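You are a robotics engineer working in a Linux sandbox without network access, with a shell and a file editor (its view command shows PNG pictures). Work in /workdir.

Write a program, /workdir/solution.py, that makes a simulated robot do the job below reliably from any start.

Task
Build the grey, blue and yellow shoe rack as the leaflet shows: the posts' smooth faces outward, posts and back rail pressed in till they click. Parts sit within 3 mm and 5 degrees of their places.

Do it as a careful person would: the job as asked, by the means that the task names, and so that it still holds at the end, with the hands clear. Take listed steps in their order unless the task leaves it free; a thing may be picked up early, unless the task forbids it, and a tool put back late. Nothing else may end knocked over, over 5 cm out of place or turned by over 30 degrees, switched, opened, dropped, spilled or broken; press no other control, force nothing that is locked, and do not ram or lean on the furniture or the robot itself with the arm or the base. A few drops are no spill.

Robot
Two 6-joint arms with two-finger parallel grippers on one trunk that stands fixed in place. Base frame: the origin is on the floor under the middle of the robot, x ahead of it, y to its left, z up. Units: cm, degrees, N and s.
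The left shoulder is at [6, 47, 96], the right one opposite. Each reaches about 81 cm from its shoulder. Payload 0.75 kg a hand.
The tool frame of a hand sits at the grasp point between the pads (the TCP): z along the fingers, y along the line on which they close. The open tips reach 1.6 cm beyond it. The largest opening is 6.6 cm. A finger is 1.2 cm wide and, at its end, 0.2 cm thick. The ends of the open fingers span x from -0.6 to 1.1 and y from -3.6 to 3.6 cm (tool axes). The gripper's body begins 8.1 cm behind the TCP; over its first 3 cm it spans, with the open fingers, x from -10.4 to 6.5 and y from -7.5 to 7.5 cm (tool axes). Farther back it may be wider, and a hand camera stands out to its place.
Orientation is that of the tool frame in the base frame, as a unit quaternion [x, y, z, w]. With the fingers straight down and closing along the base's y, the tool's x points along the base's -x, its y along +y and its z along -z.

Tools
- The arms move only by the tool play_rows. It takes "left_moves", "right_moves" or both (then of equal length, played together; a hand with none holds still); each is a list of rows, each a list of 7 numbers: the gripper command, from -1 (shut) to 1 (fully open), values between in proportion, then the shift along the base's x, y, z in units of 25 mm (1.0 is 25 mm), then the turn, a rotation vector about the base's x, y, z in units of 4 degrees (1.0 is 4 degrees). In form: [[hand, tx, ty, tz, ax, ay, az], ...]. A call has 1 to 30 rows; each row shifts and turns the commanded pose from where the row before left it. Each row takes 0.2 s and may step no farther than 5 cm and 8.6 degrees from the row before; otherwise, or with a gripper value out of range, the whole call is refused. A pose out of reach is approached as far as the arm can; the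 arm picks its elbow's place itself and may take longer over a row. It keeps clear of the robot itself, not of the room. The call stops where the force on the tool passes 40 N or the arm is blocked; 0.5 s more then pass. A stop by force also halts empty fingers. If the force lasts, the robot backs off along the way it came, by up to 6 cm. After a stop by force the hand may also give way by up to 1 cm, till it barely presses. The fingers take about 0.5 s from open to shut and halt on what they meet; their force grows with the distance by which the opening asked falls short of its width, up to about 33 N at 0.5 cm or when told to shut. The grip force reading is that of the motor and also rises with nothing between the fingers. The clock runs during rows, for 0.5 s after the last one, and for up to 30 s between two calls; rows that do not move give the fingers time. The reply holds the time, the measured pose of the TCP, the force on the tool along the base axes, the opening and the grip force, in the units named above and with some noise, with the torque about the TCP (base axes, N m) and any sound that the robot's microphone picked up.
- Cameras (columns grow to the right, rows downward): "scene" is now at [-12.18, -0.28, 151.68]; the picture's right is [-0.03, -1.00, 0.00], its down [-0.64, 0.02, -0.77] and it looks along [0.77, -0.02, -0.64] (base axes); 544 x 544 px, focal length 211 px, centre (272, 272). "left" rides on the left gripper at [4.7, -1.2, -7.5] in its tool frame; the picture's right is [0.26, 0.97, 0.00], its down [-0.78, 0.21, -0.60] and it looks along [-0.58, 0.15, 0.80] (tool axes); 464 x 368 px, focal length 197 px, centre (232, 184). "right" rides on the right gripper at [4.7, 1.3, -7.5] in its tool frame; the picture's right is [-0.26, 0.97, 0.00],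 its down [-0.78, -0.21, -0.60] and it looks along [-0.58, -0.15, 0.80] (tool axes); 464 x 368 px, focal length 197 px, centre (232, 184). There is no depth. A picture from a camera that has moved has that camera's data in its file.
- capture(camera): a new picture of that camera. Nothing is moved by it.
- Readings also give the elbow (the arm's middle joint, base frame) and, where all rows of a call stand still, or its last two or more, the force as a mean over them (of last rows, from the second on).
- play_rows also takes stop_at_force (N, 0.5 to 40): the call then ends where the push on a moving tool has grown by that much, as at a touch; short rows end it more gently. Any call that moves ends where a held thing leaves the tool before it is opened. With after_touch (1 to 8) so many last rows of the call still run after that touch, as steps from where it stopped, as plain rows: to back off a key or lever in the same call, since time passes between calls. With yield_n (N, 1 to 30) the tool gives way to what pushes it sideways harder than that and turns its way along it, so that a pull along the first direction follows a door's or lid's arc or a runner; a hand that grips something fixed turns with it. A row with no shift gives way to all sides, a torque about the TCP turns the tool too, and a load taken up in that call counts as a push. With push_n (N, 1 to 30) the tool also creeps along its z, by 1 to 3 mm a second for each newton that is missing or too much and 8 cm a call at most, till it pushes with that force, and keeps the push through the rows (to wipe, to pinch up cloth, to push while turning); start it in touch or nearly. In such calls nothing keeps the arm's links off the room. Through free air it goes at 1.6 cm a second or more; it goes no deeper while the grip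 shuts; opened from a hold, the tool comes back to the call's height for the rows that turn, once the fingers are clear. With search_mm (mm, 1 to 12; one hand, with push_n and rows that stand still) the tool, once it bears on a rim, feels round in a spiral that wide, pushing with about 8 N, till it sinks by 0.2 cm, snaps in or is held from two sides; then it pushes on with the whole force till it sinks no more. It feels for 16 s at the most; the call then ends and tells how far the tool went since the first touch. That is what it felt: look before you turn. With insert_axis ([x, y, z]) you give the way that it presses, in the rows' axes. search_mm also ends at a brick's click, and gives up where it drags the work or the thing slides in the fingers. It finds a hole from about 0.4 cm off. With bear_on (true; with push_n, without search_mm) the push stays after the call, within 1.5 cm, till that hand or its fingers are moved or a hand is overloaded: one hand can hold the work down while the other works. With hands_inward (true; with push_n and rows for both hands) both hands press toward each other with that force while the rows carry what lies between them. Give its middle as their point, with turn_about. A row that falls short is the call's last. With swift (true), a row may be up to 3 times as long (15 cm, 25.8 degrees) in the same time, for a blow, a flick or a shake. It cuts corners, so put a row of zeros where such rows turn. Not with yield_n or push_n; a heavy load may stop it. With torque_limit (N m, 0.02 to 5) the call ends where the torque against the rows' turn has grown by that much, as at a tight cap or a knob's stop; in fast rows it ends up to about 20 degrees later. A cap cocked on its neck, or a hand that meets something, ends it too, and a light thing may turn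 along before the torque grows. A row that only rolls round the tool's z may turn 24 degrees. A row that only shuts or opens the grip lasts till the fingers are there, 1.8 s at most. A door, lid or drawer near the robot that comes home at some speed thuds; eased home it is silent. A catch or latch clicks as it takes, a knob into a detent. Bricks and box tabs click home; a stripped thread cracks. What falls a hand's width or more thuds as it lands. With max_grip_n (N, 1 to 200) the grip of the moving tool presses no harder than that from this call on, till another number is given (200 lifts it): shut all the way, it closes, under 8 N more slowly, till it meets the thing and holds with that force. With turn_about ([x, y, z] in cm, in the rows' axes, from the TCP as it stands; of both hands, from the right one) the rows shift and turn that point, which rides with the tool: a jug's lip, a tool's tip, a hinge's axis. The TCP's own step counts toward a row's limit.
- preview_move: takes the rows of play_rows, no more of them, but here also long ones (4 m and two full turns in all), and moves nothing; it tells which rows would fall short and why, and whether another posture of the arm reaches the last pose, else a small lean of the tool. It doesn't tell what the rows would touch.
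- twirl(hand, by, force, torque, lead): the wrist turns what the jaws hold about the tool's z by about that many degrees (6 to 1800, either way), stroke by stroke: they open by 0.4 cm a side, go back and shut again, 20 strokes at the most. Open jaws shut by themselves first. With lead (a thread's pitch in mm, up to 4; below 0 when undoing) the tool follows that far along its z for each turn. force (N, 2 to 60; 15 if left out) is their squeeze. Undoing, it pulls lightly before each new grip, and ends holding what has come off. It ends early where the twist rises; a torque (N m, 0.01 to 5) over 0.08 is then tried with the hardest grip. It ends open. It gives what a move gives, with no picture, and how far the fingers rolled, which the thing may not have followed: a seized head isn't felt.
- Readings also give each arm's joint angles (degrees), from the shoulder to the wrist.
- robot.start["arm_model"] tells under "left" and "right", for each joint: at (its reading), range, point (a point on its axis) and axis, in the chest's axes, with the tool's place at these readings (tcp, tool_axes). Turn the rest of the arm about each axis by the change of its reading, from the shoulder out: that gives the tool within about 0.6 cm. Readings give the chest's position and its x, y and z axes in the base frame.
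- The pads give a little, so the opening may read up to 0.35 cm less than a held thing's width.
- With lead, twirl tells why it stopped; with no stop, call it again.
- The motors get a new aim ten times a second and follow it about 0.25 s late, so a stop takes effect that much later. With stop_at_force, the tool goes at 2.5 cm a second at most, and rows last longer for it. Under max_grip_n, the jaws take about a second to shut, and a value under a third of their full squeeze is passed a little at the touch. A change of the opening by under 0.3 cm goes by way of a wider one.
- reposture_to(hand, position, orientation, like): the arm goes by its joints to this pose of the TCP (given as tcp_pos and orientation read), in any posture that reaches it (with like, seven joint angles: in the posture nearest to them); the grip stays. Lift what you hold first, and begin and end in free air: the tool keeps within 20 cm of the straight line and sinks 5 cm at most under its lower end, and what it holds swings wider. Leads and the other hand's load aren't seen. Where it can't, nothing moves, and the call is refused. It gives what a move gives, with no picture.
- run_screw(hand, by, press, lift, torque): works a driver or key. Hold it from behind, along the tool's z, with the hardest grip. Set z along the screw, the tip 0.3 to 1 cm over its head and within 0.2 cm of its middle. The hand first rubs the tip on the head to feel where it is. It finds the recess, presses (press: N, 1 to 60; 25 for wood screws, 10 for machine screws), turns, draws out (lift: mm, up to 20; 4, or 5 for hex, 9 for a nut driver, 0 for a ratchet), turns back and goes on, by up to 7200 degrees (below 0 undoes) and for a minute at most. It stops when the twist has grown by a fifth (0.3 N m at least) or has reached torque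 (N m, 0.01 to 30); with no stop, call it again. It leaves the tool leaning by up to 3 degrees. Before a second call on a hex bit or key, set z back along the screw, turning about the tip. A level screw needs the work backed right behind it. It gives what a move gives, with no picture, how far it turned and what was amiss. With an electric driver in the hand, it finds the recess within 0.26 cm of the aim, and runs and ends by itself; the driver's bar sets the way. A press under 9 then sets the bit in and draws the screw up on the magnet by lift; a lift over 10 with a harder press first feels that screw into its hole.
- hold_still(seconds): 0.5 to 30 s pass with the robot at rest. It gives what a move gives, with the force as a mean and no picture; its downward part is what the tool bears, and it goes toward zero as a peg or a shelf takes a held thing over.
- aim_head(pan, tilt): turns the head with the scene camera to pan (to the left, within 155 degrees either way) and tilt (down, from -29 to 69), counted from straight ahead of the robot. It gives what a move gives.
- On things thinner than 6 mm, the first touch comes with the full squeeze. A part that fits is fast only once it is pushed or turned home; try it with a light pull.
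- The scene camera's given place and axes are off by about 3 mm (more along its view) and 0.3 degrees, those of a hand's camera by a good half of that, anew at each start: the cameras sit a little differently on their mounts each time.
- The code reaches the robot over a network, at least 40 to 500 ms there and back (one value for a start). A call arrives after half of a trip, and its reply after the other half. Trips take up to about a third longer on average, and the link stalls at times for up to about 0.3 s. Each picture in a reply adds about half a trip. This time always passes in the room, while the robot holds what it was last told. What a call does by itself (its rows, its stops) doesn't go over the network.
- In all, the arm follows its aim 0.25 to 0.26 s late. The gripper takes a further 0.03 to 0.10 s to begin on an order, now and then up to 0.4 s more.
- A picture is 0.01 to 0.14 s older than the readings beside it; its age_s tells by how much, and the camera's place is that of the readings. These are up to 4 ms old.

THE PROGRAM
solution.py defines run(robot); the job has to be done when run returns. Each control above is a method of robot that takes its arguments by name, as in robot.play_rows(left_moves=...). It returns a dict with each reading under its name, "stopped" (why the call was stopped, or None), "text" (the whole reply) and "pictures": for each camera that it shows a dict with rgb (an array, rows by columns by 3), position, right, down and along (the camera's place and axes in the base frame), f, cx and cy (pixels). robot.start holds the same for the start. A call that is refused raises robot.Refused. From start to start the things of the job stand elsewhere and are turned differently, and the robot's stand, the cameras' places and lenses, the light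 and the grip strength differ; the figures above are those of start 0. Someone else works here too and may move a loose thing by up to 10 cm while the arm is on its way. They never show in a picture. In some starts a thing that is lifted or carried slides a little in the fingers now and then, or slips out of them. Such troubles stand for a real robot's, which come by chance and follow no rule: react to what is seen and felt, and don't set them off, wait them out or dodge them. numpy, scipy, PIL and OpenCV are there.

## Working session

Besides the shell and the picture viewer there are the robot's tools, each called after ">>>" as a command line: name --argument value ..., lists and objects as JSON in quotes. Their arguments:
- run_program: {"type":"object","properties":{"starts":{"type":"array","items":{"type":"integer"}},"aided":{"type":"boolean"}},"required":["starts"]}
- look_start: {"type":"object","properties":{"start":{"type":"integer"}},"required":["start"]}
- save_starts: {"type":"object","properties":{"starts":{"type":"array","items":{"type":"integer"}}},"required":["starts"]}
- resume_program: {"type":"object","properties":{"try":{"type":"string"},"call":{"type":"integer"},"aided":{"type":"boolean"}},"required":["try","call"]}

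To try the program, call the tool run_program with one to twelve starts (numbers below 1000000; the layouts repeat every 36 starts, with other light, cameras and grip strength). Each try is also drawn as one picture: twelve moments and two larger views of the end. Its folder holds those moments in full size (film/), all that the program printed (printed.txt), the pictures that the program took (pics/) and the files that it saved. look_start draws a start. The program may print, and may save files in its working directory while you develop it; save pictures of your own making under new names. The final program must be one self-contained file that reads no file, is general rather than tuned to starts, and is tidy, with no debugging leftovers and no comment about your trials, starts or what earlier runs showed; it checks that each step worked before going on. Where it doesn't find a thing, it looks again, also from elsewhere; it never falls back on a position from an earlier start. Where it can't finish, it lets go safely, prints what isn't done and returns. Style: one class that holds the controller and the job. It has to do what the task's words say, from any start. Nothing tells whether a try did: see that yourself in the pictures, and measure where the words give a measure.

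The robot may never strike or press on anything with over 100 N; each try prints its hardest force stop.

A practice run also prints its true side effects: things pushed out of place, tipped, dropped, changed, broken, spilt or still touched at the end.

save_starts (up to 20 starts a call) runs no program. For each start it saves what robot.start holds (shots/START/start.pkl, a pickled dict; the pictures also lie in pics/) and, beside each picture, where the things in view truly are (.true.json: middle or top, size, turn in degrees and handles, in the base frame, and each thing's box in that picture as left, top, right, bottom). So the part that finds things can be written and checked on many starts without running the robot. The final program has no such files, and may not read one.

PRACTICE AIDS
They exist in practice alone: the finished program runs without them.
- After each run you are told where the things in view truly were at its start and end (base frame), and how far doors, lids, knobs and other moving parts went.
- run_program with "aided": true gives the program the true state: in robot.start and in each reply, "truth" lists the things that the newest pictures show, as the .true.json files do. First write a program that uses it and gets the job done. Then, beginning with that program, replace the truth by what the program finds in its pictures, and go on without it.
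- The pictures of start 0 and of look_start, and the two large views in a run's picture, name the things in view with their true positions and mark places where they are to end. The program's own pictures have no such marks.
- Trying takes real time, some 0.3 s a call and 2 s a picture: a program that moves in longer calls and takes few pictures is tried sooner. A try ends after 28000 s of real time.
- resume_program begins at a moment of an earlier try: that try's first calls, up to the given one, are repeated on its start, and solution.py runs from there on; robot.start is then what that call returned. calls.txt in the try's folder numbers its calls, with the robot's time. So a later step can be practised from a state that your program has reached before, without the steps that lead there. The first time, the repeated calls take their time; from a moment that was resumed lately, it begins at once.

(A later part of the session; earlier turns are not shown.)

```bash
cd /workdir; ls; wc -l src/*.py dev/*.py dev/*.sh; ls runs | tail -20
```

```text
dev
pics
runs
shots
solution.py
src
start0
   210 src/a_geom.py
   349 src/b_see.py
   167 src/c_arm.py
   301 src/d_kit.py
   341 src/e_core.py
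   157 src/f_plan.py
   213 src/g_hands.py
   205 src/h_fit.py
   129 src/i_survey.py
   152 src/j_find.py
   322 src/k_base.py
    32 dev/armfit.py
   107 dev/base.py
    14 dev/cl.py
    14 dev/crop.py
    48 dev/dry.py
    18 dev/dv.py
    18 dev/e1.py
    27 dev/e2.py
    32 dev/e3.py
    40 dev/e4.py
    38 dev/e5.py
    32 dev/e6.py
     4 dev/ed.py
    28 dev/fake.py
    22 dev/final.py
    63 dev/fitshape.py
    16 dev/jq.py
    21 dev/kin.py
    13 dev/mont.py
    16 dev/off.py
    37 dev/plan.py
    11 dev/pv.py
     7 dev/rawpic.py
    24 dev/rt.py
    73 dev/shapes.py
    29 dev/sl.py
    18 dev/st.py
     9 dev/surv.py
   166 dev/tail.py
    15 dev/tr.py
    25 dev/tw.py
    32 dev/wrap.py
    27 dev/x1.py
     8 dev/x10.py
     7 dev/x11.py
     4 dev/x12.py
    25 dev/x13.py
    28 dev/x2.py
    21 dev/x3.py
    37 dev/x4.py
    52 dev/x5.py
    16 dev/x6.py
    23 dev/x7.py
    43 dev/x8.py
     9 dev/x9.py
     2 dev/dry2.sh
     1 dev/fd.sh
     3 dev/mk.sh
     3 dev/nt.sh
  3904 total
038_start34
038_start35
038_start36
038_start50
038_start53
038_start59
039_start1008
039_start1009
039_start1010
039_start1012
039_start1013
039_start1014
039_start1020
039_start1022
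039_start1026
039_start1029
040_start1010
041_start1010
042_start1010
043_start1014
```

```bash
cd /workdir; cat src/a_geom.py src/d_kit.py
```

```text
from contextlib import suppress
from functools import cache, lru_cache
from itertools import product, takewhile
from types import SimpleNamespace

import cv2
import numpy as np
from scipy.linalg import block_diag
from scipy.ndimage import gaussian_filter
from scipy.sparse.csgraph import dijkstra
from scipy.spatial.transform import Rotation

EX, EY, EZ = np.eye(3)


class Trouble(Exception):
    """A step did not work out."""


class Rec(SimpleNamespace):
    """A plain record, told from others by identity."""
    __eq__, __ne__, __hash__ = object.__eq__, object.__ne__, object.__hash__


# ---------------------------------------------------------------- poses

def rot(vector):
    """Rotation matrix of a rotation vector in degrees."""
    return cv2.Rodrigues(np.radians(np.asarray(vector, float)))[0]


def rotvec(matrix):
    return Rotation.from_matrix(matrix[:3, :3]).as_rotvec(degrees=True)


def frame(position=(0, 0, 0), rotation=None):
    """Pose matrices (any leading shape) of positions and rotations."""
    position, rotation = np.asarray(position, float), np.eye(3) if rotation is None else rotation
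    T = np.zeros(np.broadcast_shapes(position.shape[:-1], rotation.shape[:-2]) + (4, 4))
    T[..., :3, :3], T[..., :3, 3], T[..., 3, 3] = rotation, position, 1
    return T


def upright(x, y, z, yaw=0.0):
    return frame((x, y, z), rot((0, 0, yaw)))


def inv(T):
    back = np.swapaxes(T[..., :3, :3], -1, -2)
    return frame(-(back @ T[..., :3, 3:])[..., 0], back)


def apply(T, points):
    """Points moved by a pose; a stack of poses gives a stack of point sets."""
    shift = T[:3, 3] if T.ndim == 2 else T[..., None, :3, 3]
    return np.asarray(points, float) @ np.swapaxes(T[..., :3, :3], -1, -2) + shift


def moved(T, shift=(0, 0, 0), turn=(0, 0, 0), about=None):
    """T shifted and turned along the base axes; the turn is about its origin or the given point."""
    pivot = T[:3, 3] if about is None else np.asarray(about, float)
    R = rot(turn)
    return frame(pivot + R @ (T[:3, 3] - pivot) + shift, R @ T[:3, :3])


def gap(A, B):
    """Shift (cm) and turn (degrees) that take pose A to pose B, in the base axes."""
    return B[:3, 3] - A[:3, 3], rotvec(B[:3, :3] @ A[:3, :3].T)


def between(A, B, share):
    shift, turn = gap(A, B)
    return moved(A, share * shift, share * turn)


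def norm(v):
    return np.linalg.norm(v, axis=-1)


def unit(v):
    v = np.asarray(v, float)
    return v / np.maximum(norm(v), 1e-12)[..., None]


def yaw_of(T):
    return np.degrees(np.arctan2(T[1, 0] - T[0, 1], T[0, 0] + T[1, 1]))


def tilt_of(T):
    return np.degrees(np.arccos(np.clip(T[2, 2], -1, 1)))


def wrap(angle):
    return (angle + 180) % 360 - 180


# ---------------------------------------------------------------- meshes

def loft(rings):
    """Closed surface through a stack of rings; ring points i and -1-i face each other."""
    rings = np.asarray(rings, float)
    n, m = rings.shape[:2]
    faces = []
    for k in range(n - 1):
        for i in range(m):
            a, b = k * m + i, k * m + (i + 1) % m
            faces += [(a, b, b + m), (a, b + m, a + m)]
    top = (n - 1) * m
    for i in range(m // 2 - 1):
        a, b, c, d = i, i + 1, m - 2 - i, m - 1 - i
        faces += [(a, c, b), (a, d, c), (top + a, top + b, top + c), (top + a, top + c, top + d)]
    V, F = rings.reshape(-1, 3), np.array(faces)
    if np.einsum('ij,ij', V[F[:, 0]], np.cross(V[F[:, 1]], V[F[:, 2]])) < 0:
        F = F[:, ::-1]
    return V, F


def prism(outline, z0, z1):
    return loft([[(x, y, z) for x, y in outline] for z in (z0, z1)])


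def block(x0, x1, y0, y1, z0, z1):
    return prism([(x0, y0), (x1, y0), (x1, y1), (x0, y1)], z0, z1)


def mesh(pieces, marks=()):
    """Triangles with their edges; marks are outlines of dark openings, counter-clockwise from outside."""
    starts = np.cumsum([0] + [len(v) for v, _ in pieces])
    V = np.vstack([v for v, _ in pieces])
    F = np.vstack([f + s for (_, f), s in zip(pieces, starts)])
    N = unit(np.cross(V[F[:, 1]] - V[F[:, 0]], V[F[:, 2]] - V[F[:, 0]]))
    owner = {(a, b): k for k, f in enumerate(F.tolist()) for a, b in zip(f, f[1:] + f[:1])}
    E = np.array([(a, b, k, owner[b, a]) for (a, b), k in owner.items() if a < b])
    left, right = N[E[:, 2]], N[E[:, 3]]
    bend = np.sum(left * right, 1)
    convex = np.sum(np.cross(left, right) * (V[E[:, 1]] - V[E[:, 0]]), 1) > 0
    keep = convex & (bend < 0.99999)
    ends, left, right, sharp = V[E[keep, :2]], left[keep], right[keep], bend[keep] < 0.6
    index = E[keep, :2]
    is_mark = np.zeros(len(ends), bool)
    for outline in marks:
        P = np.asarray(outline, float)
        up = np.tile(unit(np.cross(P[1] - P[0], P[2] - P[1])), (len(P), 1))
        ids = len(V) + np.arange(len(P))
        V = np.vstack([V, P])
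        index = np.vstack([index, np.column_stack([ids, np.roll(ids, -1)])])
        left, right = np.vstack([left, up]), np.vstack([right, up])
        sharp, is_mark = np.append(sharp, [True] * len(P)), np.append(is_mark, [True] * len(P))
    return Rec(V=V, F=F, N=N, index=index, left=left, right=right, sharp=sharp, mark=is_mark,
               middle=(V.min(0) + V.max(0)) / 2)


# ---------------------------------------------------------------- solids: sets of boxes, for clearance and shadows

def boxes(bounds, T=np.eye(4)):
    """Boxes from rows (x0, x1, y0, y1, z0, z1) given in the frame T."""
    bounds = np.array(bounds, float).reshape(-1, 3, 2)
    return Rec(T=T @ frame(bounds.mean(2)), half=np.abs(np.diff(bounds)[..., 0]) / 2)


def joined(solids):
    return Rec(T=np.concatenate([s.T for s in solids]), half=np.concatenate([s.half for s in solids]))


def carried(T, solid, grow=0.0):
    return Rec(T=T @ solid.T, half=solid.half + grow)


def beads(solid, least=0.3):
    """Spheres (x, y, z, radius) that fill a solid."""
    found = []
    for T, half in zip(solid.T, solid.half):
        radius = max(half.min(), least)
        span = np.maximum(half - 0.9 * radius, 0)
        axes = [np.linspace(-s, s, int(np.ceil(s / radius - 0.3)) + 1) if s > 0.3 * radius else [0] for s in span]
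        points = apply(T, np.stack(np.meshgrid(*axes), -1).reshape(-1, 3))
        found.append(np.column_stack([points, np.full(len(points), radius)]))
    return np.vstack(found)


def clearance(points, radii, solid, limit=4.0):
    """Least distance (up to the limit) between each set of spheres, points[k], and a solid."""
    flat = points.reshape(-1, 3).astype(np.float32)
    radii = np.broadcast_to(radii, points.shape[:-1]).reshape(-1).astype(np.float32)
    reach = np.einsum('kij,kj->ki', np.abs(solid.T[:, :3, :3]), solid.half) + limit + radii.max()
    low, high = solid.T[:, :3, 3] - reach, solid.T[:, :3, 3] + reach
    least, (x, y, z) = np.full(len(flat), limit, np.float32), np.ascontiguousarray(flat.T)
    for k in np.flatnonzero(np.all((low < (x.max(), y.max(), z.max())) & (high > (x.min(), y.min(), z.min())), 1)):
        (x0, y0, z0), (x1, y1, z1) = low[k].tolist(), high[k].tolist()
        near = np.flatnonzero((z < z1) & (y > y0) & (y < y1) & (x > x0) & (x < x1) & (z > z0))
        out = np.abs(solid.T[k, :3, :3].T @ (flat[near] - solid.T[k, :3, 3]).T) - solid.half[k, :, None]
        distance = np.sqrt(np.sum(np.maximum(out, 0) ** 2, 0)) + np.minimum(out.max(0), 0)
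        least[near] = np.minimum(least[near], distance - radii[near])
    return least.reshape(points.shape[:-1]).min(-1)


def shadowed(eye, points, solid, allowance=0.4):
    """Which points a solid hides from the eye; what lies just within its surface doesn't count."""
    rays = points - eye
    length = norm(rays)
    offset = solid.T[:, :3, 3] - eye
    along = offset @ (rays / length[:, None]).T
    k, i = np.nonzero(np.sum(offset ** 2, 1)[:, None] - along ** 2 < np.sum(solid.half ** 2, 1)[:, None])
    start = -np.einsum('ki,kij->kj', offset, solid.T[:, :3, :3])[k]
    step = np.einsum('ki,kij->kj', rays[i], solid.T[k, :3, :3]) + 1e-9
    a, b = (-solid.half[k] - start) / step, (solid.half[k] - start) / step
    enter, leave = np.minimum(a, b).max(1), np.maximum(a, b).min(1)
    hidden = np.zeros(len(points), bool)
    hidden[i[(enter < leave) & (leave > 0) & (enter < 1 - allowance / length[i])]] = True
    return hidden


# ---------------------------------------------------------------- the kit
# A post has its origin at the foot, on the middle of its smooth face, x outward and z up. A shelf has its origin on
# the middle of its top, y toward the back. The rail has its origin at the foot of its back, the board on its top.

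TABLE = 74.0
WIDE, DEEP, ROUND, THICK = 12.52, 13.02, 2.70, 1.7
POST, PEG, WALL, RAIL = 13.13, 1.46, 0.76, 4.45
LEVELS = POST * np.array([0, 0.012, 0.035, 0.07, 0.11, 0.16, 0.25, 0.45, 0.62, 0.74, 0.82, 0.88, 0.93, 0.965, 0.988, 1])
STANDING = np.array([[1, 0, 0], [0, 0, 1], [0, -1, 0.0]])


def bend(along, depth, radius):
    """Plan of the points that lie so far along, and so deep under, a flat or rounded face."""
    along, depth = np.broadcast_arrays(np.asarray(along, float), depth)
    if not radius:
        return np.stack([-depth, along], -1)
    angle = np.clip(along / radius, -np.pi / 4, np.pi / 4)
    extra, r = along - angle * radius, radius - depth
    return np.stack([r * np.cos(angle) - extra * np.sin(angle) - radius, r * np.sin(angle) + extra * np.cos(angle)], -1)


def face_at(along, radius):
    """Frame on such a face, x outward."""
    return upright(*bend(along, 0.0, radius), 0, np.clip(np.degrees(along / radius), -45, 45) if radius else 0)


def level(T, plan, z=0.0):
    return apply(T, np.column_stack([plan, np.full(len(plan), z)]))


def oblong(T, half, near, far):
    return level(T, [(-near, -half), (-near, half), (-far, half), (-far, -half)])


def corner_site(side, back=DEEP):
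    cut = ROUND * (1 - np.sqrt(0.5))
    return upright(side * (WIDE - cut), back - cut, 0, 90 - 45 * side)


def side_site(side):
    return upright(side * WIDE, -5.51, 0, 90 - 90 * side)


def post_shape(radius, widths, peg, tabs):
    rings = []
    for z, width in zip(LEVELS, widths):
        arc = np.linspace(-1, 1, 7) * min(radius * np.pi / 4, width - 0.05) if radius else []
        along = np.r_[-width, arc, width]
        rings.append(level(np.eye(4), np.vstack([bend(along, 0.0, radius), bend(along, WALL, radius)[::-1]]), z))
    pegs = [prism(oblong(face_at(s, radius), 0.555, 0.28, 0.65)[:, :2], -PEG, 0) for s in (-peg, peg)]
    return mesh([loft(rings), *pegs,
                 *[prism(oblong(face_at(s, radius), 0.56, 0.25, 0.63)[:, :2], POST, 14.44) for s in tabs]])


def shelf_shape():
    def ring(inset, z):
        corner = level(corner_site(1), bend(np.linspace(-1, 1, 7) * ROUND * np.pi / 4, inset, ROUND), z)
        return np.vstack([corner, (corner * (-1, 1, 1))[::-1], corner * (-1, -1, 1), (corner * (1, -1, 1))[::-1]])
    holes = [oblong(site, 0.63, 0.24, 0.75) for side in (1, -1) for s in (1, -1)
             for site in (corner_site(side) @ face_at(2.16 * s, ROUND), side_site(side) @ face_at(1.55 * s, 0))]
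    return mesh([loft([ring(-0.08, -THICK), ring(-0.08, -0.3), ring(0.0, 0)])], holes)


def rail_shape():
    def ring(z):
        along = np.r_[-3.03, np.linspace(-1, 1, 7) * ROUND * np.pi / 4]
        outer, inner = (level(corner_site(1, 0), bend(along, depth, ROUND), z) for depth in (0.0, WALL))
        return np.vstack([outer, (outer * (-1, 1, 1))[::-1], inner * (-1, 1, 1), inner[::-1]])
    pegs = [prism(oblong(corner_site(side, 0) @ face_at(2.17 * s, ROUND), 0.555, 0.28, 0.65)[:, :2], -PEG, 0)
            for side in (1, -1) for s in (1, -1)]
    return mesh([loft([ring(0), ring(RAIL)]), *pegs])


def corner_solid(T, spans):
    """A rounded wall from rows (half its length, from z, to z)."""
    solids = [boxes((-WALL - 0.05, 0, -0.85, 0.85, spans[0][1], spans[-1][2]), T)]
    for s in (1, -1):
        solids += [boxes((-WALL, 0, -1.0 * s, (width - 1.8) * s, z0, z1), T @ face_at(1.8 * s, ROUND))
                   for width, z0, z1 in spans]
    return joined(solids)


def board_blocks():
    holders = [(x - 3.58, x + 3.58, y - 2.98, y + 2.98, 0, 1.67) for x in (-10.5, 0.5)
               for y in (21.9, 30.9, -21.07, -30.07)]
    bars = [(-11, 3, *sorted((y + 0.96 * s, y + 2.13 * s)), 0, 4.96) for y in (40.5, -40.5) for s in (1, -1)]
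    return [(-17, 17, -44, 44, -0.75, 0), *holders, *bars, (7.78, 8.53, -39.7, -13.8, 0, 0.46),
            (12.3, 13.06, -39.7, -13.8, 0, 2.48)]


# Where the board's holders take the parts.
HOLDERS = {
    **{f'{colour} corner post {k + 1}': upright(x + 0.35, -21.85 - 9 * k, 1.71, -45)
       for colour, x in (('grey', -10.5), ('blue', 0.5)) for k in (0, 1)},
    **{f'{colour} side post {k + 1}': upright(x, 21 + 9 * k, 1.71, -90)
       for colour, x in (('grey', -10.5), ('blue', 0.5)) for k in (0, 1)},
    'blue shelf': frame((-4, 41.35, 13.1), STANDING), 'yellow shelf': frame((-4, -39.65, 13.1), STANDING),
    'yellow rail': upright(12.0, -26.5, 1.47, -90)}

KINDS = {
    'side post': Rec(
        shape=post_shape(0, [3.29, 3.29, 2.64, 2.18, 1.91, 1.63, 1.55, 1.51, 1.56, 1.71, 1.99, 2.35, 2.78, 3.22,
                             3.78, 3.78], 1.54, (-3.09, 0, 3.09)),
        solid=boxes([(-WALL, 0, -w, w, z0, z1)
                     for w, z0, z1 in ((2.1, -PEG, 11), (3.2, 0, 0.8), (2.7, 11, 12.3), (3.7, 12.3, 14.44))])),
    'corner post': Rec(
        shape=post_shape(ROUND, [3.05, 3.05, 2.64, 2.31, 2.14, 2.02, 1.97, 1.97, 1.99, 2.05, 2.14, 2.31, 2.62, 3.07,
                                 3.7, 3.7], 2.175, (0,)),
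        solid=joined([corner_solid(np.eye(4), ((2.9, -PEG, 0.8), (2.05, 0.8, 11.7), (3.5, 11.7, POST))),
                      boxes((-WALL, 0, -0.6, 0.6, POST, 14.44))])),
    'shelf': Rec(shape=shelf_shape(),
                 solid=boxes([(-12.6, 12.6, -11.6, 11.6, -THICK, 0), (-11.1, 11.1, -13.1, 13.1, -THICK, 0)])),
    'rail': Rec(shape=rail_shape(), solid=joined([boxes((-10.2, 10.2, -WALL, 0, 0, RAIL)),
                                                  *[corner_solid(corner_site(side, 0), ((3.0, -PEG, RAIL),))
                                                    for side in (1, -1)]])),
    'board': Rec(shape=mesh([block(*bounds) for bounds in board_blocks()]), solid=boxes(board_blocks())),
}


def grip_set(rows):
    """Grips, each both ways up, from rows (point, way of the fingers, closing line, width, costs to hold and press)."""
    rows = [(frame(point, np.column_stack([np.cross(s * closing, way), s * closing, way])), *rest)
            for point, way, closing, *rest in rows for s in (1, -1)]
    return Rec(**dict(zip(('T', 'width', 'hold', 'press'), map(np.array, zip(*rows)))))


def leaning(pitch, toward):
    """The way straight down, swung by pitch degrees toward a level direction."""
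    return np.sin(np.radians(pitch)) * toward - np.cos(np.radians(pitch)) * EZ


def side_post_grips():
    rows = [((-0.4, 0, 11.8), -EZ, EX, 0.8, 0, 0)]
    for s in (1, -1):
        rows += [((-0.4, 0, 11.8), leaning(s * pitch, EY), EX, 0.8, pitch / 60, pitch / 40) for pitch in (15, 30, 45)]
        rows += [((-0.4, 1.6 * s, 12.2), leaning(-s * pitch, EY), EX, 0.8, 0.2 + pitch / 90, 0.3 + pitch / 60)
                 for pitch in (20, 40, 55, 70, 90)]
        rows += [((-0.4, y * s, 12.8), leaning(-s * pitch, EY), EX, 0.8, 1.0, 1.6)
                 for y, pitch in ((0.8, 56), (2.4, 44), (2.4, 50))]
        for z in (2.8, 5.2, 8.0):
            rows += [((-0.38, 0, z), leaning(s * pitch, EY), EX, 0.8, 0.2, 0.8) for pitch in (35, 50, 70, 90, 110, 130)]
        for z in (4.0, 6.8):
            rows += [((-0.38, 0, z), leaning(s * pitch, EX), EY, 3.8, 9, 20) for pitch in (45, 60, 75, 90, 110, 130)]
            for pitch in (65, 90, 115):
                way = leaning(s * pitch, EX)
                rows.append(((-0.38 + 0.45 * s, 0, z) - (1.6 + 0.6 * abs(way[2])) * way, way, EY, 3.8, 9, 20))
    return grip_set(rows)


def corner_post_grips():
    rows = [((-0.4, 0, 12.5), leaning(pitch, EY), EX, 0.8, abs(pitch) / 60, abs(pitch) / 40) for pitch in (-10, 0, 10)]
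    for s in (1, -1):
        for z in (2.8, 5.2, 8.0):
            rows += [((-0.63, 0.3 * s, z), leaning(s * pitch, EY), EX, 1.3, 0.6, 1.2)
                     for pitch in (60, 75, 90, 110, 130)]
        # The wall near one edge, and the flat wings at the head.
        for along, z, pitches, width, hold in ((1.0, 3.0, (50, 70, 90, 110, 130), 1.0, 1.2),
                                               (1.0, 9.0, (50, 70, 90, 110, 130), 1.0, 1.2),
                                               (2.9, 12.5, (0, 25, 50, 70, 90, 115), 0.8, 1.4)):
            face = face_at(along * s, ROUND)
            for pitch in pitches:
                way = leaning(-s * pitch, face[:3, 1])
                rows.append((apply(face, (-0.45, 0, z)) - 0.7 * way, way, face[:3, 0], width, hold, 13))
        for z in (3.2, 6.0, 8.8):
            rows += [((-0.8, 0, z), leaning(s * pitch, EX), EY, 3.6, 0.6, 1.3) for pitch in (45, 60, 75, 90, 110, 130)]
            for pitch in (50, 70, 90, 110, 130):
                way = leaning(s * pitch, EX)
                rows.append(((0.05 if s > 0 else -1.75, 0, z) - 1.6 * way - 0.6 * s * abs(way[2]) * EX, way, EY, 3.6,
                             1.0 + abs(pitch - 90) / 60, 6))
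    return grip_set(rows)


def shelf_grips():
    rows = []
    for k in range(4):
        T = upright(0, 0, -THICK / 2, 90 * k)
        out, half = (WIDE, DEEP) if k % 2 == 0 else (DEEP, WIDE)
        for along in (-9.5, -5.0, -1.5, 1.5, 5.0, 9.5):
            for swing in (-45, -22, 0, 22, 45):
                if along * swing >= 0 or abs(along) < 9:
                    rows.append((apply(T, (out - 1.6, along, 0)), T[:3, :3] @ rot((0, 0, swing)) @ -EX, EZ, THICK,
                                 abs(along) / 12 + abs(swing) / 90, abs(along) / 12 + abs(swing) / 90))
    return grip_set(rows)


def rail_grips():
    rows = []
    for x in (-7.5, -4, 0, 4, 7.5):
        for pitch in (-60, -45, -30, -15, 0, 15, 30, 45, 60, 150, 180, 210):
            rows.append(((x, -WALL / 2, 2.7 if pitch < 90 else 1.8), leaning(pitch, EX), EY, 0.8,
                         abs(x) / 10 + min(abs(pitch), 60) / 120, abs(x) / 3 + abs(pitch) / 60))
    rows += [((x, -WALL / 2, 4.3), leaning(pitch, EX), EY, 0.8, 1.5, 2 + abs(x) / 3) for x in (-5, 0, 5)
             for pitch in (-20, 0, 20)]
    for s in (1, -1):
        # The turned-in ends, and the wall from edge to edge.
        for pitch in (-60, -40, -20, 0, 20, 40, 60, 90, 120, 140, 160, 180):
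            way = leaning(pitch, EY)
            rows.append(((s * (WIDE - WALL / 2), -2.75, RAIL / 2) - (0.5 + 0.6 * abs(way[2])) * way, way, EX,
                         0.8, 1.6, 9))
        for x in (-6.5, 0, 6.5):
            for pitch in (-35, 0, 35):
                way = rot((0, 0, pitch)) @ (s * EY)
                rows.append(((x, 0.05 if s > 0 else -1.6, RAIL / 2) - (1.6 + 0.6 * abs(way[0])) * way, way, EZ, RAIL,
                             3.0 if s > 0 else 1.4, 9))
    return grip_set(rows)


KINDS['side post'].grips, KINDS['corner post'].grips = side_post_grips(), corner_post_grips()
KINDS['shelf'].grips, KINDS['rail'].grips = shelf_grips(), rail_grips()
OPENING, BACK = 2.2, 4.5


def backed(T, distance):
    return T @ frame((0, 0, -distance))


@cache
def hand_spheres(hand, width):
    bar_corners = [(x, y, -8.9, 0.8) for x in (-1.5, 1.5) for y in (-6.7, 6.7)]
    return np.vstack([beads(hand_solid(hand, width)), bar_corners])


def opening_for(width):
    return min(round(width + OPENING, 1), 6.6)


@cache
def closing_spheres(hand, width):
    """The open hand, and its fingertips as they close on that width."""
    shut = hand_spheres(hand, max(width, 0.0))
    return np.vstack([hand_spheres(hand, opening_for(width)), shut[shut[:, 2] > 0.4]])


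def room_beside(grips, T, width):
    """How far the open hand keeps, in each of the grips, from another hand that holds the part at T."""
    return clearance(grips.swept, grips.radii, carried(T, hand_solid('right', opening_for(width))), 2.0).min(1)


def hand_points(tools, widths):
    """Spheres of the open hand on its way to each of the tool poses: their places and radii."""
    spheres = np.array([hand_spheres('left', opening_for(width)) for width in widths])
    return np.stack([apply(backed(tools, back), spheres[..., :3]) for back in (0, 2, BACK)], 1), spheres[:, None, :, 3]


@cache
def grips_of(kind):
    """The grips of a kind in which the open hand keeps off the part, and which pairs leave room for both hands."""
    grips = KINDS[kind].grips
    grips = select(grips, clearance(*hand_points(grips.T, grips.width), KINDS[kind].solid).min(1) > 0.15)
    swept, grips.radii = hand_points(grips.T, grips.width)
    grips.swept = swept[:, ::2]
    room = np.array([room_beside(grips, T, width) for T, width in zip(grips.T, grips.width)])
    grips.apart = np.minimum(room, room.T)
    return grips


@cache
def picks_of(kind, daring):
    """Tool poses for taking a resting part. It may be met at a slant round its long axis, since it rolls straight
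    as the fingers shut; daring ones are also swung and shifted along the pads."""
    grips, axis, rng, picks = grips_of(kind), KINDS[kind].spine[:3, 2], np.random.default_rng(0), []
    most = {'shelf': 0, 'rail': 58}.get(kind, 36)
    for slant in np.linspace(-most, most, 41 if daring else 2 * round(most / 12) + 1):
        slants = slant * (np.abs(grips.T[:, :3, 1] @ axis) < 0.5)
        along, swing, twist, aside, back = daring * rng.uniform((-1.2, -14, -9, -0.6, 0), (1.2, 14, 9, 0.6, 0.45),
                                                                (len(slants), 5)).T
        along *= np.abs(grips.T[:, :3, 1] @ axis) < 0.3
        tools = np.array([moved(T @ moved(np.eye(4), (0, y, -b), (0, s, t), 0.8 * EZ), a * axis, angle * axis,
                                apply(T, 0.8 * EZ))
                          for T, angle, a, s, t, y, b in zip(grips.T, slants, along, swing, twist, aside, back)])
        room = clearance(*hand_points(tools, grips.width), KINDS[kind].solid).min(1)
        clear = (room > 0.15) & (daring | (slants == slant))
        cost = (slants / 24) ** 2 + 0.3 * np.abs(along) + 2 * back + (twist / 9) ** 2 + 2 * aside ** 2
        picks += [(k, tools[k], grips.width[k], cost[k]) for k in np.flatnonzero(clear)]
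    return Rec(**dict(zip(('grip', 'T', 'width', 'cost'), map(np.array, zip(*picks)))))


def entry_of(kind, way, lean):
    """How a part goes into its holes: it leans and is drawn along the way, with the tip of a peg lowest."""
    pegs = KINDS[kind].shape.V[KINDS[kind].shape.V[:, 2] < -1]
    lowest = pegs @ lean > (pegs @ lean).max() - 0.02
    return Rec(way=unit(way), turn=np.cross(EZ, lean), tip=pegs[lowest].mean(0))


def leant(entry, height):
    """Pose against its place of a part about to enter, with the tip at that height over the shelf."""
    return moved(np.eye(4), (PEG + height) * EZ - LEAD * entry.way, entry.turn, entry.tip)


LEAD = 0.4
KINDS['corner post'].entries = [entry_of('corner post', (-1, 0, 0), (-12, 0, 0))]
KINDS['side post'].entries = [entry_of('side post', (-1, s, 0), (-10, 9 * s, 0)) for s in (1, -1)]
KINDS['rail'].entries = [entry_of('rail', (s, -1, 0), (3 * s, -10, 0)) for s in (1, -1)]
for name in ('corner post', 'side post'):
    KINDS[name].telling = [(-0.5, y, z) for y in (-1.6, 1.6) for z in (0.3, 0.3, 2, 2, 5, 9)]
    KINDS[name].spine, KINDS[name].length = frame((-0.6, 0, 6.6)), 14.0
KINDS['rail'].spine, KINDS['rail'].length = frame((0, -0.6, 2.2), rot((0, 90, 0))), 23.0
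KINDS['shelf'].spine = np.eye(4)
KINDS['rail'].telling = [(x, y, z) for x, y in ((-12, -3), (-9, 0), (9, 0), (12, -3)) for z in (0.3, 3)]
```

```bash
cd /workdir; cat src/e_core.py
```

```text
# ---------------------------------------------------------------- the job

FRICTION = np.array([0.3, 0.62, 0.37, 0.15, 0.15, 0.25])
PLAY = np.array([0.08, 0.09, 0.12, 0.14, 0.14, 0.14])
ARM_SPREAD = np.r_[0.7, 0.6, 0.8, 1.7, 1.5, 1.7, PLAY]


def lever(T, middle, pivot):
    """Maps a twist in the axes of T about a point in it to one in the base axes about the pivot."""
    R = T[:3, :3]
    return np.block([[R, np.radians(np.cross(R.T, pivot - apply(T, middle))).T], [np.zeros((3, 3)), R]])


def spread(shift, turn):
    return np.diag(np.r_[np.ones(3) * shift, np.ones(3) * turn] ** 2)


MISFIT = {'side post': spread(0.02, 0.15), 'corner post': spread(0.02, 0.15), 'shelf': spread(0.02, 0.08),
          'rail': spread(0.03, 0.15), 'board': spread(0.1, 0.2)}


class ShoeRackJob:
    """Controller and job. One Kalman filter holds the arms' hidden errors, the cameras' mounts and the parts' poses."""

    def __init__(self, robot):
        self.robot, self.rng = robot, np.random.default_rng(0)
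        self.cov, self.nodes, self.things, self.arms, self.eyes = np.zeros((0, 0)), [], {}, {}, {}
        for hand in SIDES:
            self.arms[hand] = self.add_node(hand, None, None, np.diag(ARM_SPREAD ** 2), terms=np.zeros(len(ARM_SPREAD)),
                                            side=np.zeros(6), pressed=False, q=None, grip=1.0, held=None)
        self.take_in(robot.start)
        for name, picture in robot.start['pictures'].items():
            arm = self.arms.get(name)
            mount = inv(arm.read) @ camera_pose(picture) if arm else camera_pose(picture)
            self.eyes[name] = self.add_node(name + ' eye', arm, mount, spread(0.17, 0.2) if arm else spread(0.3, 0.3),
                                            mount=mount, lens=lens_of(picture), taught=False,
                                            grey=guess_grey(picture, 0.13 if arm else 0.04))
        self.board = self.add_thing('board', 'board', 'wood', np.eye(4), None)
        self.base = self.add_thing('grey shelf', 'shelf', 'grey', np.eye(4), self.board)
        for name, T in HOLDERS.items():
            colour, kind = name.rstrip(' 12').split(' ', 1)
            self.add_thing(name, kind, colour, T, self.board)
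        # Nothing that is yet to be found stands higher than this.
        self.unseen = TABLE + 28

    # ------------------------------------------------------------ what is where

    def add_node(self, name, parent, T, cov, middle=np.zeros(3), **more):
        node = Rec(name=name, parent=parent, T=T, middle=middle,
                   slot=slice(len(self.cov), len(self.cov) + len(cov)), **more)
        self.cov = block_diag(self.cov, cov) if self.nodes else cov
        self.nodes.append(node)
        return node

    def add_thing(self, name, kind, colour, T, parent):
        model = KINDS[kind]
        self.things[name] = self.add_node(name, parent, T, spread(0.1, 0.7), model.shape.middle, kind=kind,
                                          colour=colour, shape=model.shape, solid=model.solid, known=False,
                                          fitted=False, suspect=False, misses=0, blame=0.0, face=0.0)
        return self.things[name]

    def pose(self, node):
        return node.T if node.parent is None else self.pose(node.parent) @ node.T

    def holder(self, thing):
        """The hand that holds a thing, if any."""
        return next((hand for hand, arm in self.arms.items() if arm.held is thing), None)

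    def rack(self):
        """The grey shelf and all that has been built on it."""
        return [thing for thing in self.things.values() if thing.fitted or thing is self.base]

    def loose_parts(self):
        return [thing for thing in self.things.values() if thing.name in HOLDERS and thing.known and not thing.fitted]

    def centre(self, node):
        return apply(self.pose(node), node.middle)

    def slope(self, node, pivot):
        """How a node shifts and turns about the pivot as the filter's state changes."""
        H = np.zeros((6, len(self.cov)))
        while node:
            if node.name in self.arms:
                arm = links(node.name, node.q)
                shifts = np.radians(np.cross(arm.axes, pivot - arm.places))
                H[:, node.slot] = np.tile(np.vstack([shifts.T, arm.axes.T]), 2)
            else:
                H[:, node.slot] = lever(self.pose(node), node.middle, pivot)
            node = node.parent
        return H

    def doubt(self, node, against, pivot):
        """Covariance of one node's pose against another's."""
        H = self.slope(node, pivot) - self.slope(against, pivot)
        return H @ self.cov @ H.T

    def nudge(self, change):
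        for node in self.nodes:
            step = change[node.slot]
            if node.name in self.arms:
                node.terms = node.terms + step
                self.set_reading(node, node.read)
            else:
                node.T = node.T @ moved(np.eye(4), step[:3], step[3:], node.middle)

    def attach(self, node, parent):
        """Let a thing ride with another from now on, or with none."""
        T, pivot = self.pose(node), self.centre(node)
        F = np.eye(len(self.cov))
        F[node.slot] = np.linalg.solve(lever(T, node.middle, pivot),
                                       self.slope(node, pivot) - self.slope(parent, pivot))
        self.cov = F @ self.cov @ F.T
        node.parent, node.T = parent, inv(self.pose(parent)) @ T if parent else T

    def put(self, node, parent, T, cov):
        """Forget where a thing was: it is now at T against the parent."""
        self.cov[node.slot], self.cov[:, node.slot] = 0, 0
        self.cov[node.slot, node.slot] = cov
        node.parent, node.T = parent, T

    def rest(self, thing, T, cov):
        """A thing is now known to rest at a pose in the base frame, on the board or beside it."""
        self.put(thing, self.board, inv(self.board.T) @ T, cov)
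        thing.known, thing.suspect, thing.face = True, False, 0.0
        if np.any(np.abs(apply(thing.T, thing.middle)[:2]) > (18, 45)):
            self.attach(thing, None)

    def lose(self, thing, why):
        """Give up on where a thing is; it has to be found anew."""
        if self.holder(thing):
            self.arms[self.holder(thing)].held = None
        self.rest(thing, self.pose(thing), spread(1, 5))
        thing.known = False
        raise Trouble(f'the {thing.name} {why}')

    def loosen(self, node, cov, axes=None):
        """Allow that a thing has moved; cov is in its own axes or the given ones."""
        turn = np.eye(6) if axes is None else np.kron(np.eye(2), self.pose(node)[:3, :3].T @ axes)
        self.cov[node.slot, node.slot] += turn @ cov @ turn.T

    def set_reading(self, arm, read):
        """Take a new tool pose as read. Its joints are off by fixed errors, and by play that changes as they move."""
        q = joints_for(arm.name, read) + arm.terms[:6] + arm.terms[6:]
        if arm.q is not None:
            keep, play = np.ones(len(self.cov)), np.arange(arm.slot.stop - 6, arm.slot.stop)
            keep[play] = np.exp(-np.abs(joints_for(arm.name, read) - joints_for(arm.name, arm.read)) / 10)
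            self.cov *= np.outer(keep, keep)
            self.cov[play, play] += (1 - keep[play] ** 2) * PLAY ** 2
            arm.terms = arm.terms * keep[arm.slot]
        arm.read, arm.q, arm.T = read, q, links(arm.name, q).T

    def take_in(self, reply):
        self.reply = reply
        for hand, arm in self.arms.items():
            rotation = Rotation.from_quat(reply[hand + '_orientation']).as_matrix()
            self.set_reading(arm, frame(reply[hand + '_tcp_pos'], rotation))
            arm.width = reply[hand + '_width']

    def arm_solid(self, hand, grow=0.0):
        return whole_arm(hand, self.arms[hand].T, self.arms[hand].width, grow)

    def solids(self, skip=()):
        """Everything known that can be in the way, by name."""
        found = {name: carried(self.pose(thing), thing.solid) for name, thing in self.things.items() if thing.known}
        found.update({hand: self.arm_solid(hand) for hand in SIDES})
        return {name: solid for name, solid in found.items() if name not in skip}

    def keep_out(self):
        """Where the leaflet stands, and the things beyond the board's left end lie."""
        return boxes([(21, 45, 5, 58, -1, 33), (-25, 25, 45, 90, -1, 9)], self.board.T)

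    def obstacles(self, skip=()):
        fixed = [boxes((25, 120, -110, 110, 0, self.unseen)), BODY, *([self.keep_out()] if self.board.known else [])]
        return joined([*fixed, *self.solids(skip).values()])

    # ------------------------------------------------------------ looking

    def snap(self, camera):
        """A new picture, with the camera's best known pose and what may stand in front of things."""
        eye, arm = self.eyes[camera], self.arms.get(camera)
        picture = self.robot.capture(camera=camera)['pictures'][camera]
        if arm:
            self.set_reading(arm, camera_pose(picture) @ inv(eye.mount))
        else:
            eye.T, eye.mount = camera_pose(picture) @ inv(eye.mount) @ eye.T, camera_pose(picture)
        view = make_view(picture, eye.grey)
        view.eye, view.T = eye, self.pose(eye)
        if arm:
            view.free = clear_of_fingers(view, eye.T, arm.width)
        self.cast_screens(view)
        return view

    def cast_screens(self, view):
        view.T, view.screens = self.pose(view.eye), self.solids(SIDES)
        view.screens.update({hand: self.arm_solid(hand, 0.15)
                             for hand, arm in self.arms.items() if arm is not view.eye.parent})

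    def sight(self, view, things, enough=0.55):
        """Fit things to the newest picture and let the filter learn from those that are found. Gives their sights."""
        self.cast_screens(view)
        sights, sought = ([Rec(view=view, body=thing, T=self.pose(thing), expected=self.pose(thing),
                               pivot=self.centre(thing)) for thing in things] for _ in range(2))
        cov = self.sight_cov(sights)
        refine(sights, cov)
        if search(sought, cov, self.rng):
            refine(sought, cov)
            near, far = (sum(s.support * np.sqrt(s.count) for s in trial) for trial in (sights, sought))
            sights = sought if far > 1.04 * near else sights
        found = [s for s in sights if s.count >= 15 and s.support >= enough]
        if found and any(s.count and s.support < enough for s in sights):
            refine(found, self.sight_cov(found), (2, 1.5))
        for s in found:
            if s.body.kind == 'side post':
                s.body.face = np.clip(s.body.face + ribs_agree(view, s.body, s.T)[0], -1.2, 1.2)
        if found:
            self.learn(found)
        return sights

    def sight_slope(self, sights):
        return np.vstack([self.slope(s.body, s.pivot) - self.slope(s.view.eye, s.pivot) for s in sights])

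    def sight_cov(self, sights):
        H = self.sight_slope(sights)
        return H @ self.cov @ H.T + block_diag(*[MISFIT[s.body.kind] for s in sights])

    def learn(self, sights):
        view, total = sights[0].view, np.zeros(len(self.cov))
        info, pull = block_diag(*[s.info for s in sights]), np.concatenate([s.pull for s in sights])
        for _ in range(3):
            back = view.T @ inv(self.pose(view.eye))
            miss = np.concatenate([twist_to(back @ self.pose(s.body), s.T, s.pivot) for s in sights])
            H = self.sight_slope(sights)
            gain = self.cov @ H.T @ np.linalg.inv(np.eye(len(info)) + info @ self.sight_cov(sights))
            change = gain @ (info @ (miss + H @ total) + pull) - total
            total += change
            self.nudge(change)
        self.cov -= gain @ info @ H @ self.cov
        self.cov = (self.cov + self.cov.T) / 2

    # ------------------------------------------------------------ moving

    def riders(self, hand):
        """Spheres that ride with the tool: the hand and what it holds."""
        arm = self.arms[hand]
        spheres = [hand_spheres(hand, round(arm.width, 1))]
        if arm.held:
            spheres.append(beads(carried(arm.held.T, arm.held.solid), 1.2 if arm.held.kind == 'shelf' else 0.55))
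        return np.vstack(spheres)

    def play(self, moves, **options):
        """Play the rows given for each hand. Gives why the arms stopped early, if they did."""
        for first in range(0, max(map(len, moves.values())), 30):
            some = {hand + '_moves': np.array(rows[first:first + 30]).tolist() for hand, rows in moves.items()}
            self.take_in(self.robot.play_rows(**some, **options))
            for arm in self.arms.values():
                if arm.held and arm.width < 0.25:
                    self.lose(arm.held, 'has slipped out of the fingers')
                if arm.held and arm.held.known and arm.width < arm.held.width - 1.2:
                    arm.held.known = False
                    raise Trouble(f'the {arm.held.name} has rolled in the fingers')
            # A row that falls short ends the call as well, though it isn't reported as a stop.
            short = next((why for name, why in self.reply.items() if 'out of reach' in name), None)
            if self.reply['stopped'] or short:
                return self.reply['stopped'] or short
        return None

    def rows_along(self, hand, path):
        """Rows that go through the postures and then rest, leading each joint by its friction."""
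        arm = self.arms[hand]
        aims = [arm.q + FRICTION * arm.side]
        for before, q in zip([arm.q, *path], path):
            arm.side = np.clip(arm.side + np.sign(q - before) * ramp(np.abs(q - before), 0.02, 0.1) * 2, -1, 1)
            aims.append(q + FRICTION * arm.side)
        aims = np.array(aims) - arm.terms[:6] - arm.terms[6:]
        poses, rows = links(hand, np.vstack([aims[:1], np.clip(aims[1:], *STOPS)])).T, []
        for A, B in zip(poses, poses[1:]):
            shift, turn = gap(A, B)
            count = int(max(norm(shift) / 4.9, norm(turn) / 8.5)) + 1
            rows += [np.r_[arm.grip, shift / 2.5 / count, turn / 4 / count]] * count
        return rows + [np.r_[arm.grip, np.zeros(6)]] * 2

    def follow(self, hand, path, **options):
        arm = self.arms[hand]
        if arm.pressed and 'push_n' not in options:
            # Pressing down has left the joints on that side of their friction.
            joints = links(hand, arm.q)
            arm.side = np.clip(arm.side - np.cross(joints.axes, arm.T[:3, 3] - joints.places)[:, 2] / 8, -1, 1)
        arm.pressed = 'push_n' in options
        return self.play({hand: self.rows_along(hand, path)}, **options)

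    def paced(self, hand, postures, step):
        """Postures along a fine path, a row apart, starting and ending gently."""
        poses = links(hand, postures).T
        turns = np.degrees(Rotation.from_matrix(poses[1:, :3, :3] @ np.swapaxes(poses[:-1, :3, :3], 1, 2)).magnitude())
        shifts, bends = norm(np.diff(poses[:, :3, 3], axis=0)), np.abs(np.diff(postures, axis=0)).max(1)
        gone = np.r_[0, np.cumsum(np.max([shifts, turns / 2, bends / 3], 0) + 1e-9)]
        count = int(np.ceil(gone[-1] / step)) + (2 if gone[-1] > 2.5 else 0)
        speed = np.minimum(np.minimum(np.arange(count) + 1, count - np.arange(count)) / 3, 1)
        marks = gone[-1] * np.cumsum(speed) / speed.sum()
        return np.column_stack([np.interp(marks, gone, column) for column in postures.T])

    def travel(self, hand, T):
        """Go to a pose by a clear way. Where the robot balks at coming near itself, go on with a wider berth."""
        arm, goal, spheres = self.arms[hand], joints_for(hand, T), self.riders(hand)
        for berth in (0, 1.5, 3, 4.5):
            wider = [carried(np.eye(4), part, berth) for part in (BODY, self.arm_solid(other(hand))) if berth]
            solid = joined([self.obstacles([hand, arm.held and arm.held.name]), *wider])
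            room = lambda q: room_for(hand, q, spheres, solid, 2.6)
            stops = slack(goal) > -6 and route(hand, arm.q, goal, room, self.rng)
            if not stops:
                raise Trouble(f'no way for the {hand} arm')
            why = self.follow(hand, np.vstack([self.paced(hand, strides(a, b, 1.5), 4.0)
                                               for a, b in zip(stops, stops[1:])]))
            if self.reply['stopped']:
                break
            if not why or norm(gap(arm.T, T)[0]) < 1.5 and norm(gap(arm.T, T)[1]) < 6:
                return
        raise Trouble(f'the {hand} arm was stopped: {why}')

    def slide(self, hand, T, step=1.5, **options):
        """Go to a pose in a straight line, but not so far that the wrist would straighten and flip."""
        arm = self.arms[hand]
        shift, turn = gap(arm.T, T)
        count = int(max(norm(shift), norm(turn) / 2) / step) + 1
        path = [joints_for(hand, between(arm.T, T, (k + 1) / count)) for k in range(count)]
        return self.follow(hand, list(takewhile(lambda q: q[4] > min(7, arm.q[4]), path)), **options)

    def settle(self, hand, T, within=0.12, tries=3, point=np.zeros(3)):
        """Close in on a pose till a point of the tool is within so many cm of its place."""
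        for _ in range(tries):
            now = self.arms[hand].T
            if norm(apply(now, point) - apply(T, point)) < within and norm(gap(now, T)[1]) < 5 * within:
                break
            self.slide(hand, T)

    def set_grip(self, hand, width):
        arm = self.arms[hand]
        arm.grip = float(np.clip(width / 3.3 - 1, -1, 1))
        self.play({hand: [np.r_[arm.grip, np.zeros(6)]] * 2})
```

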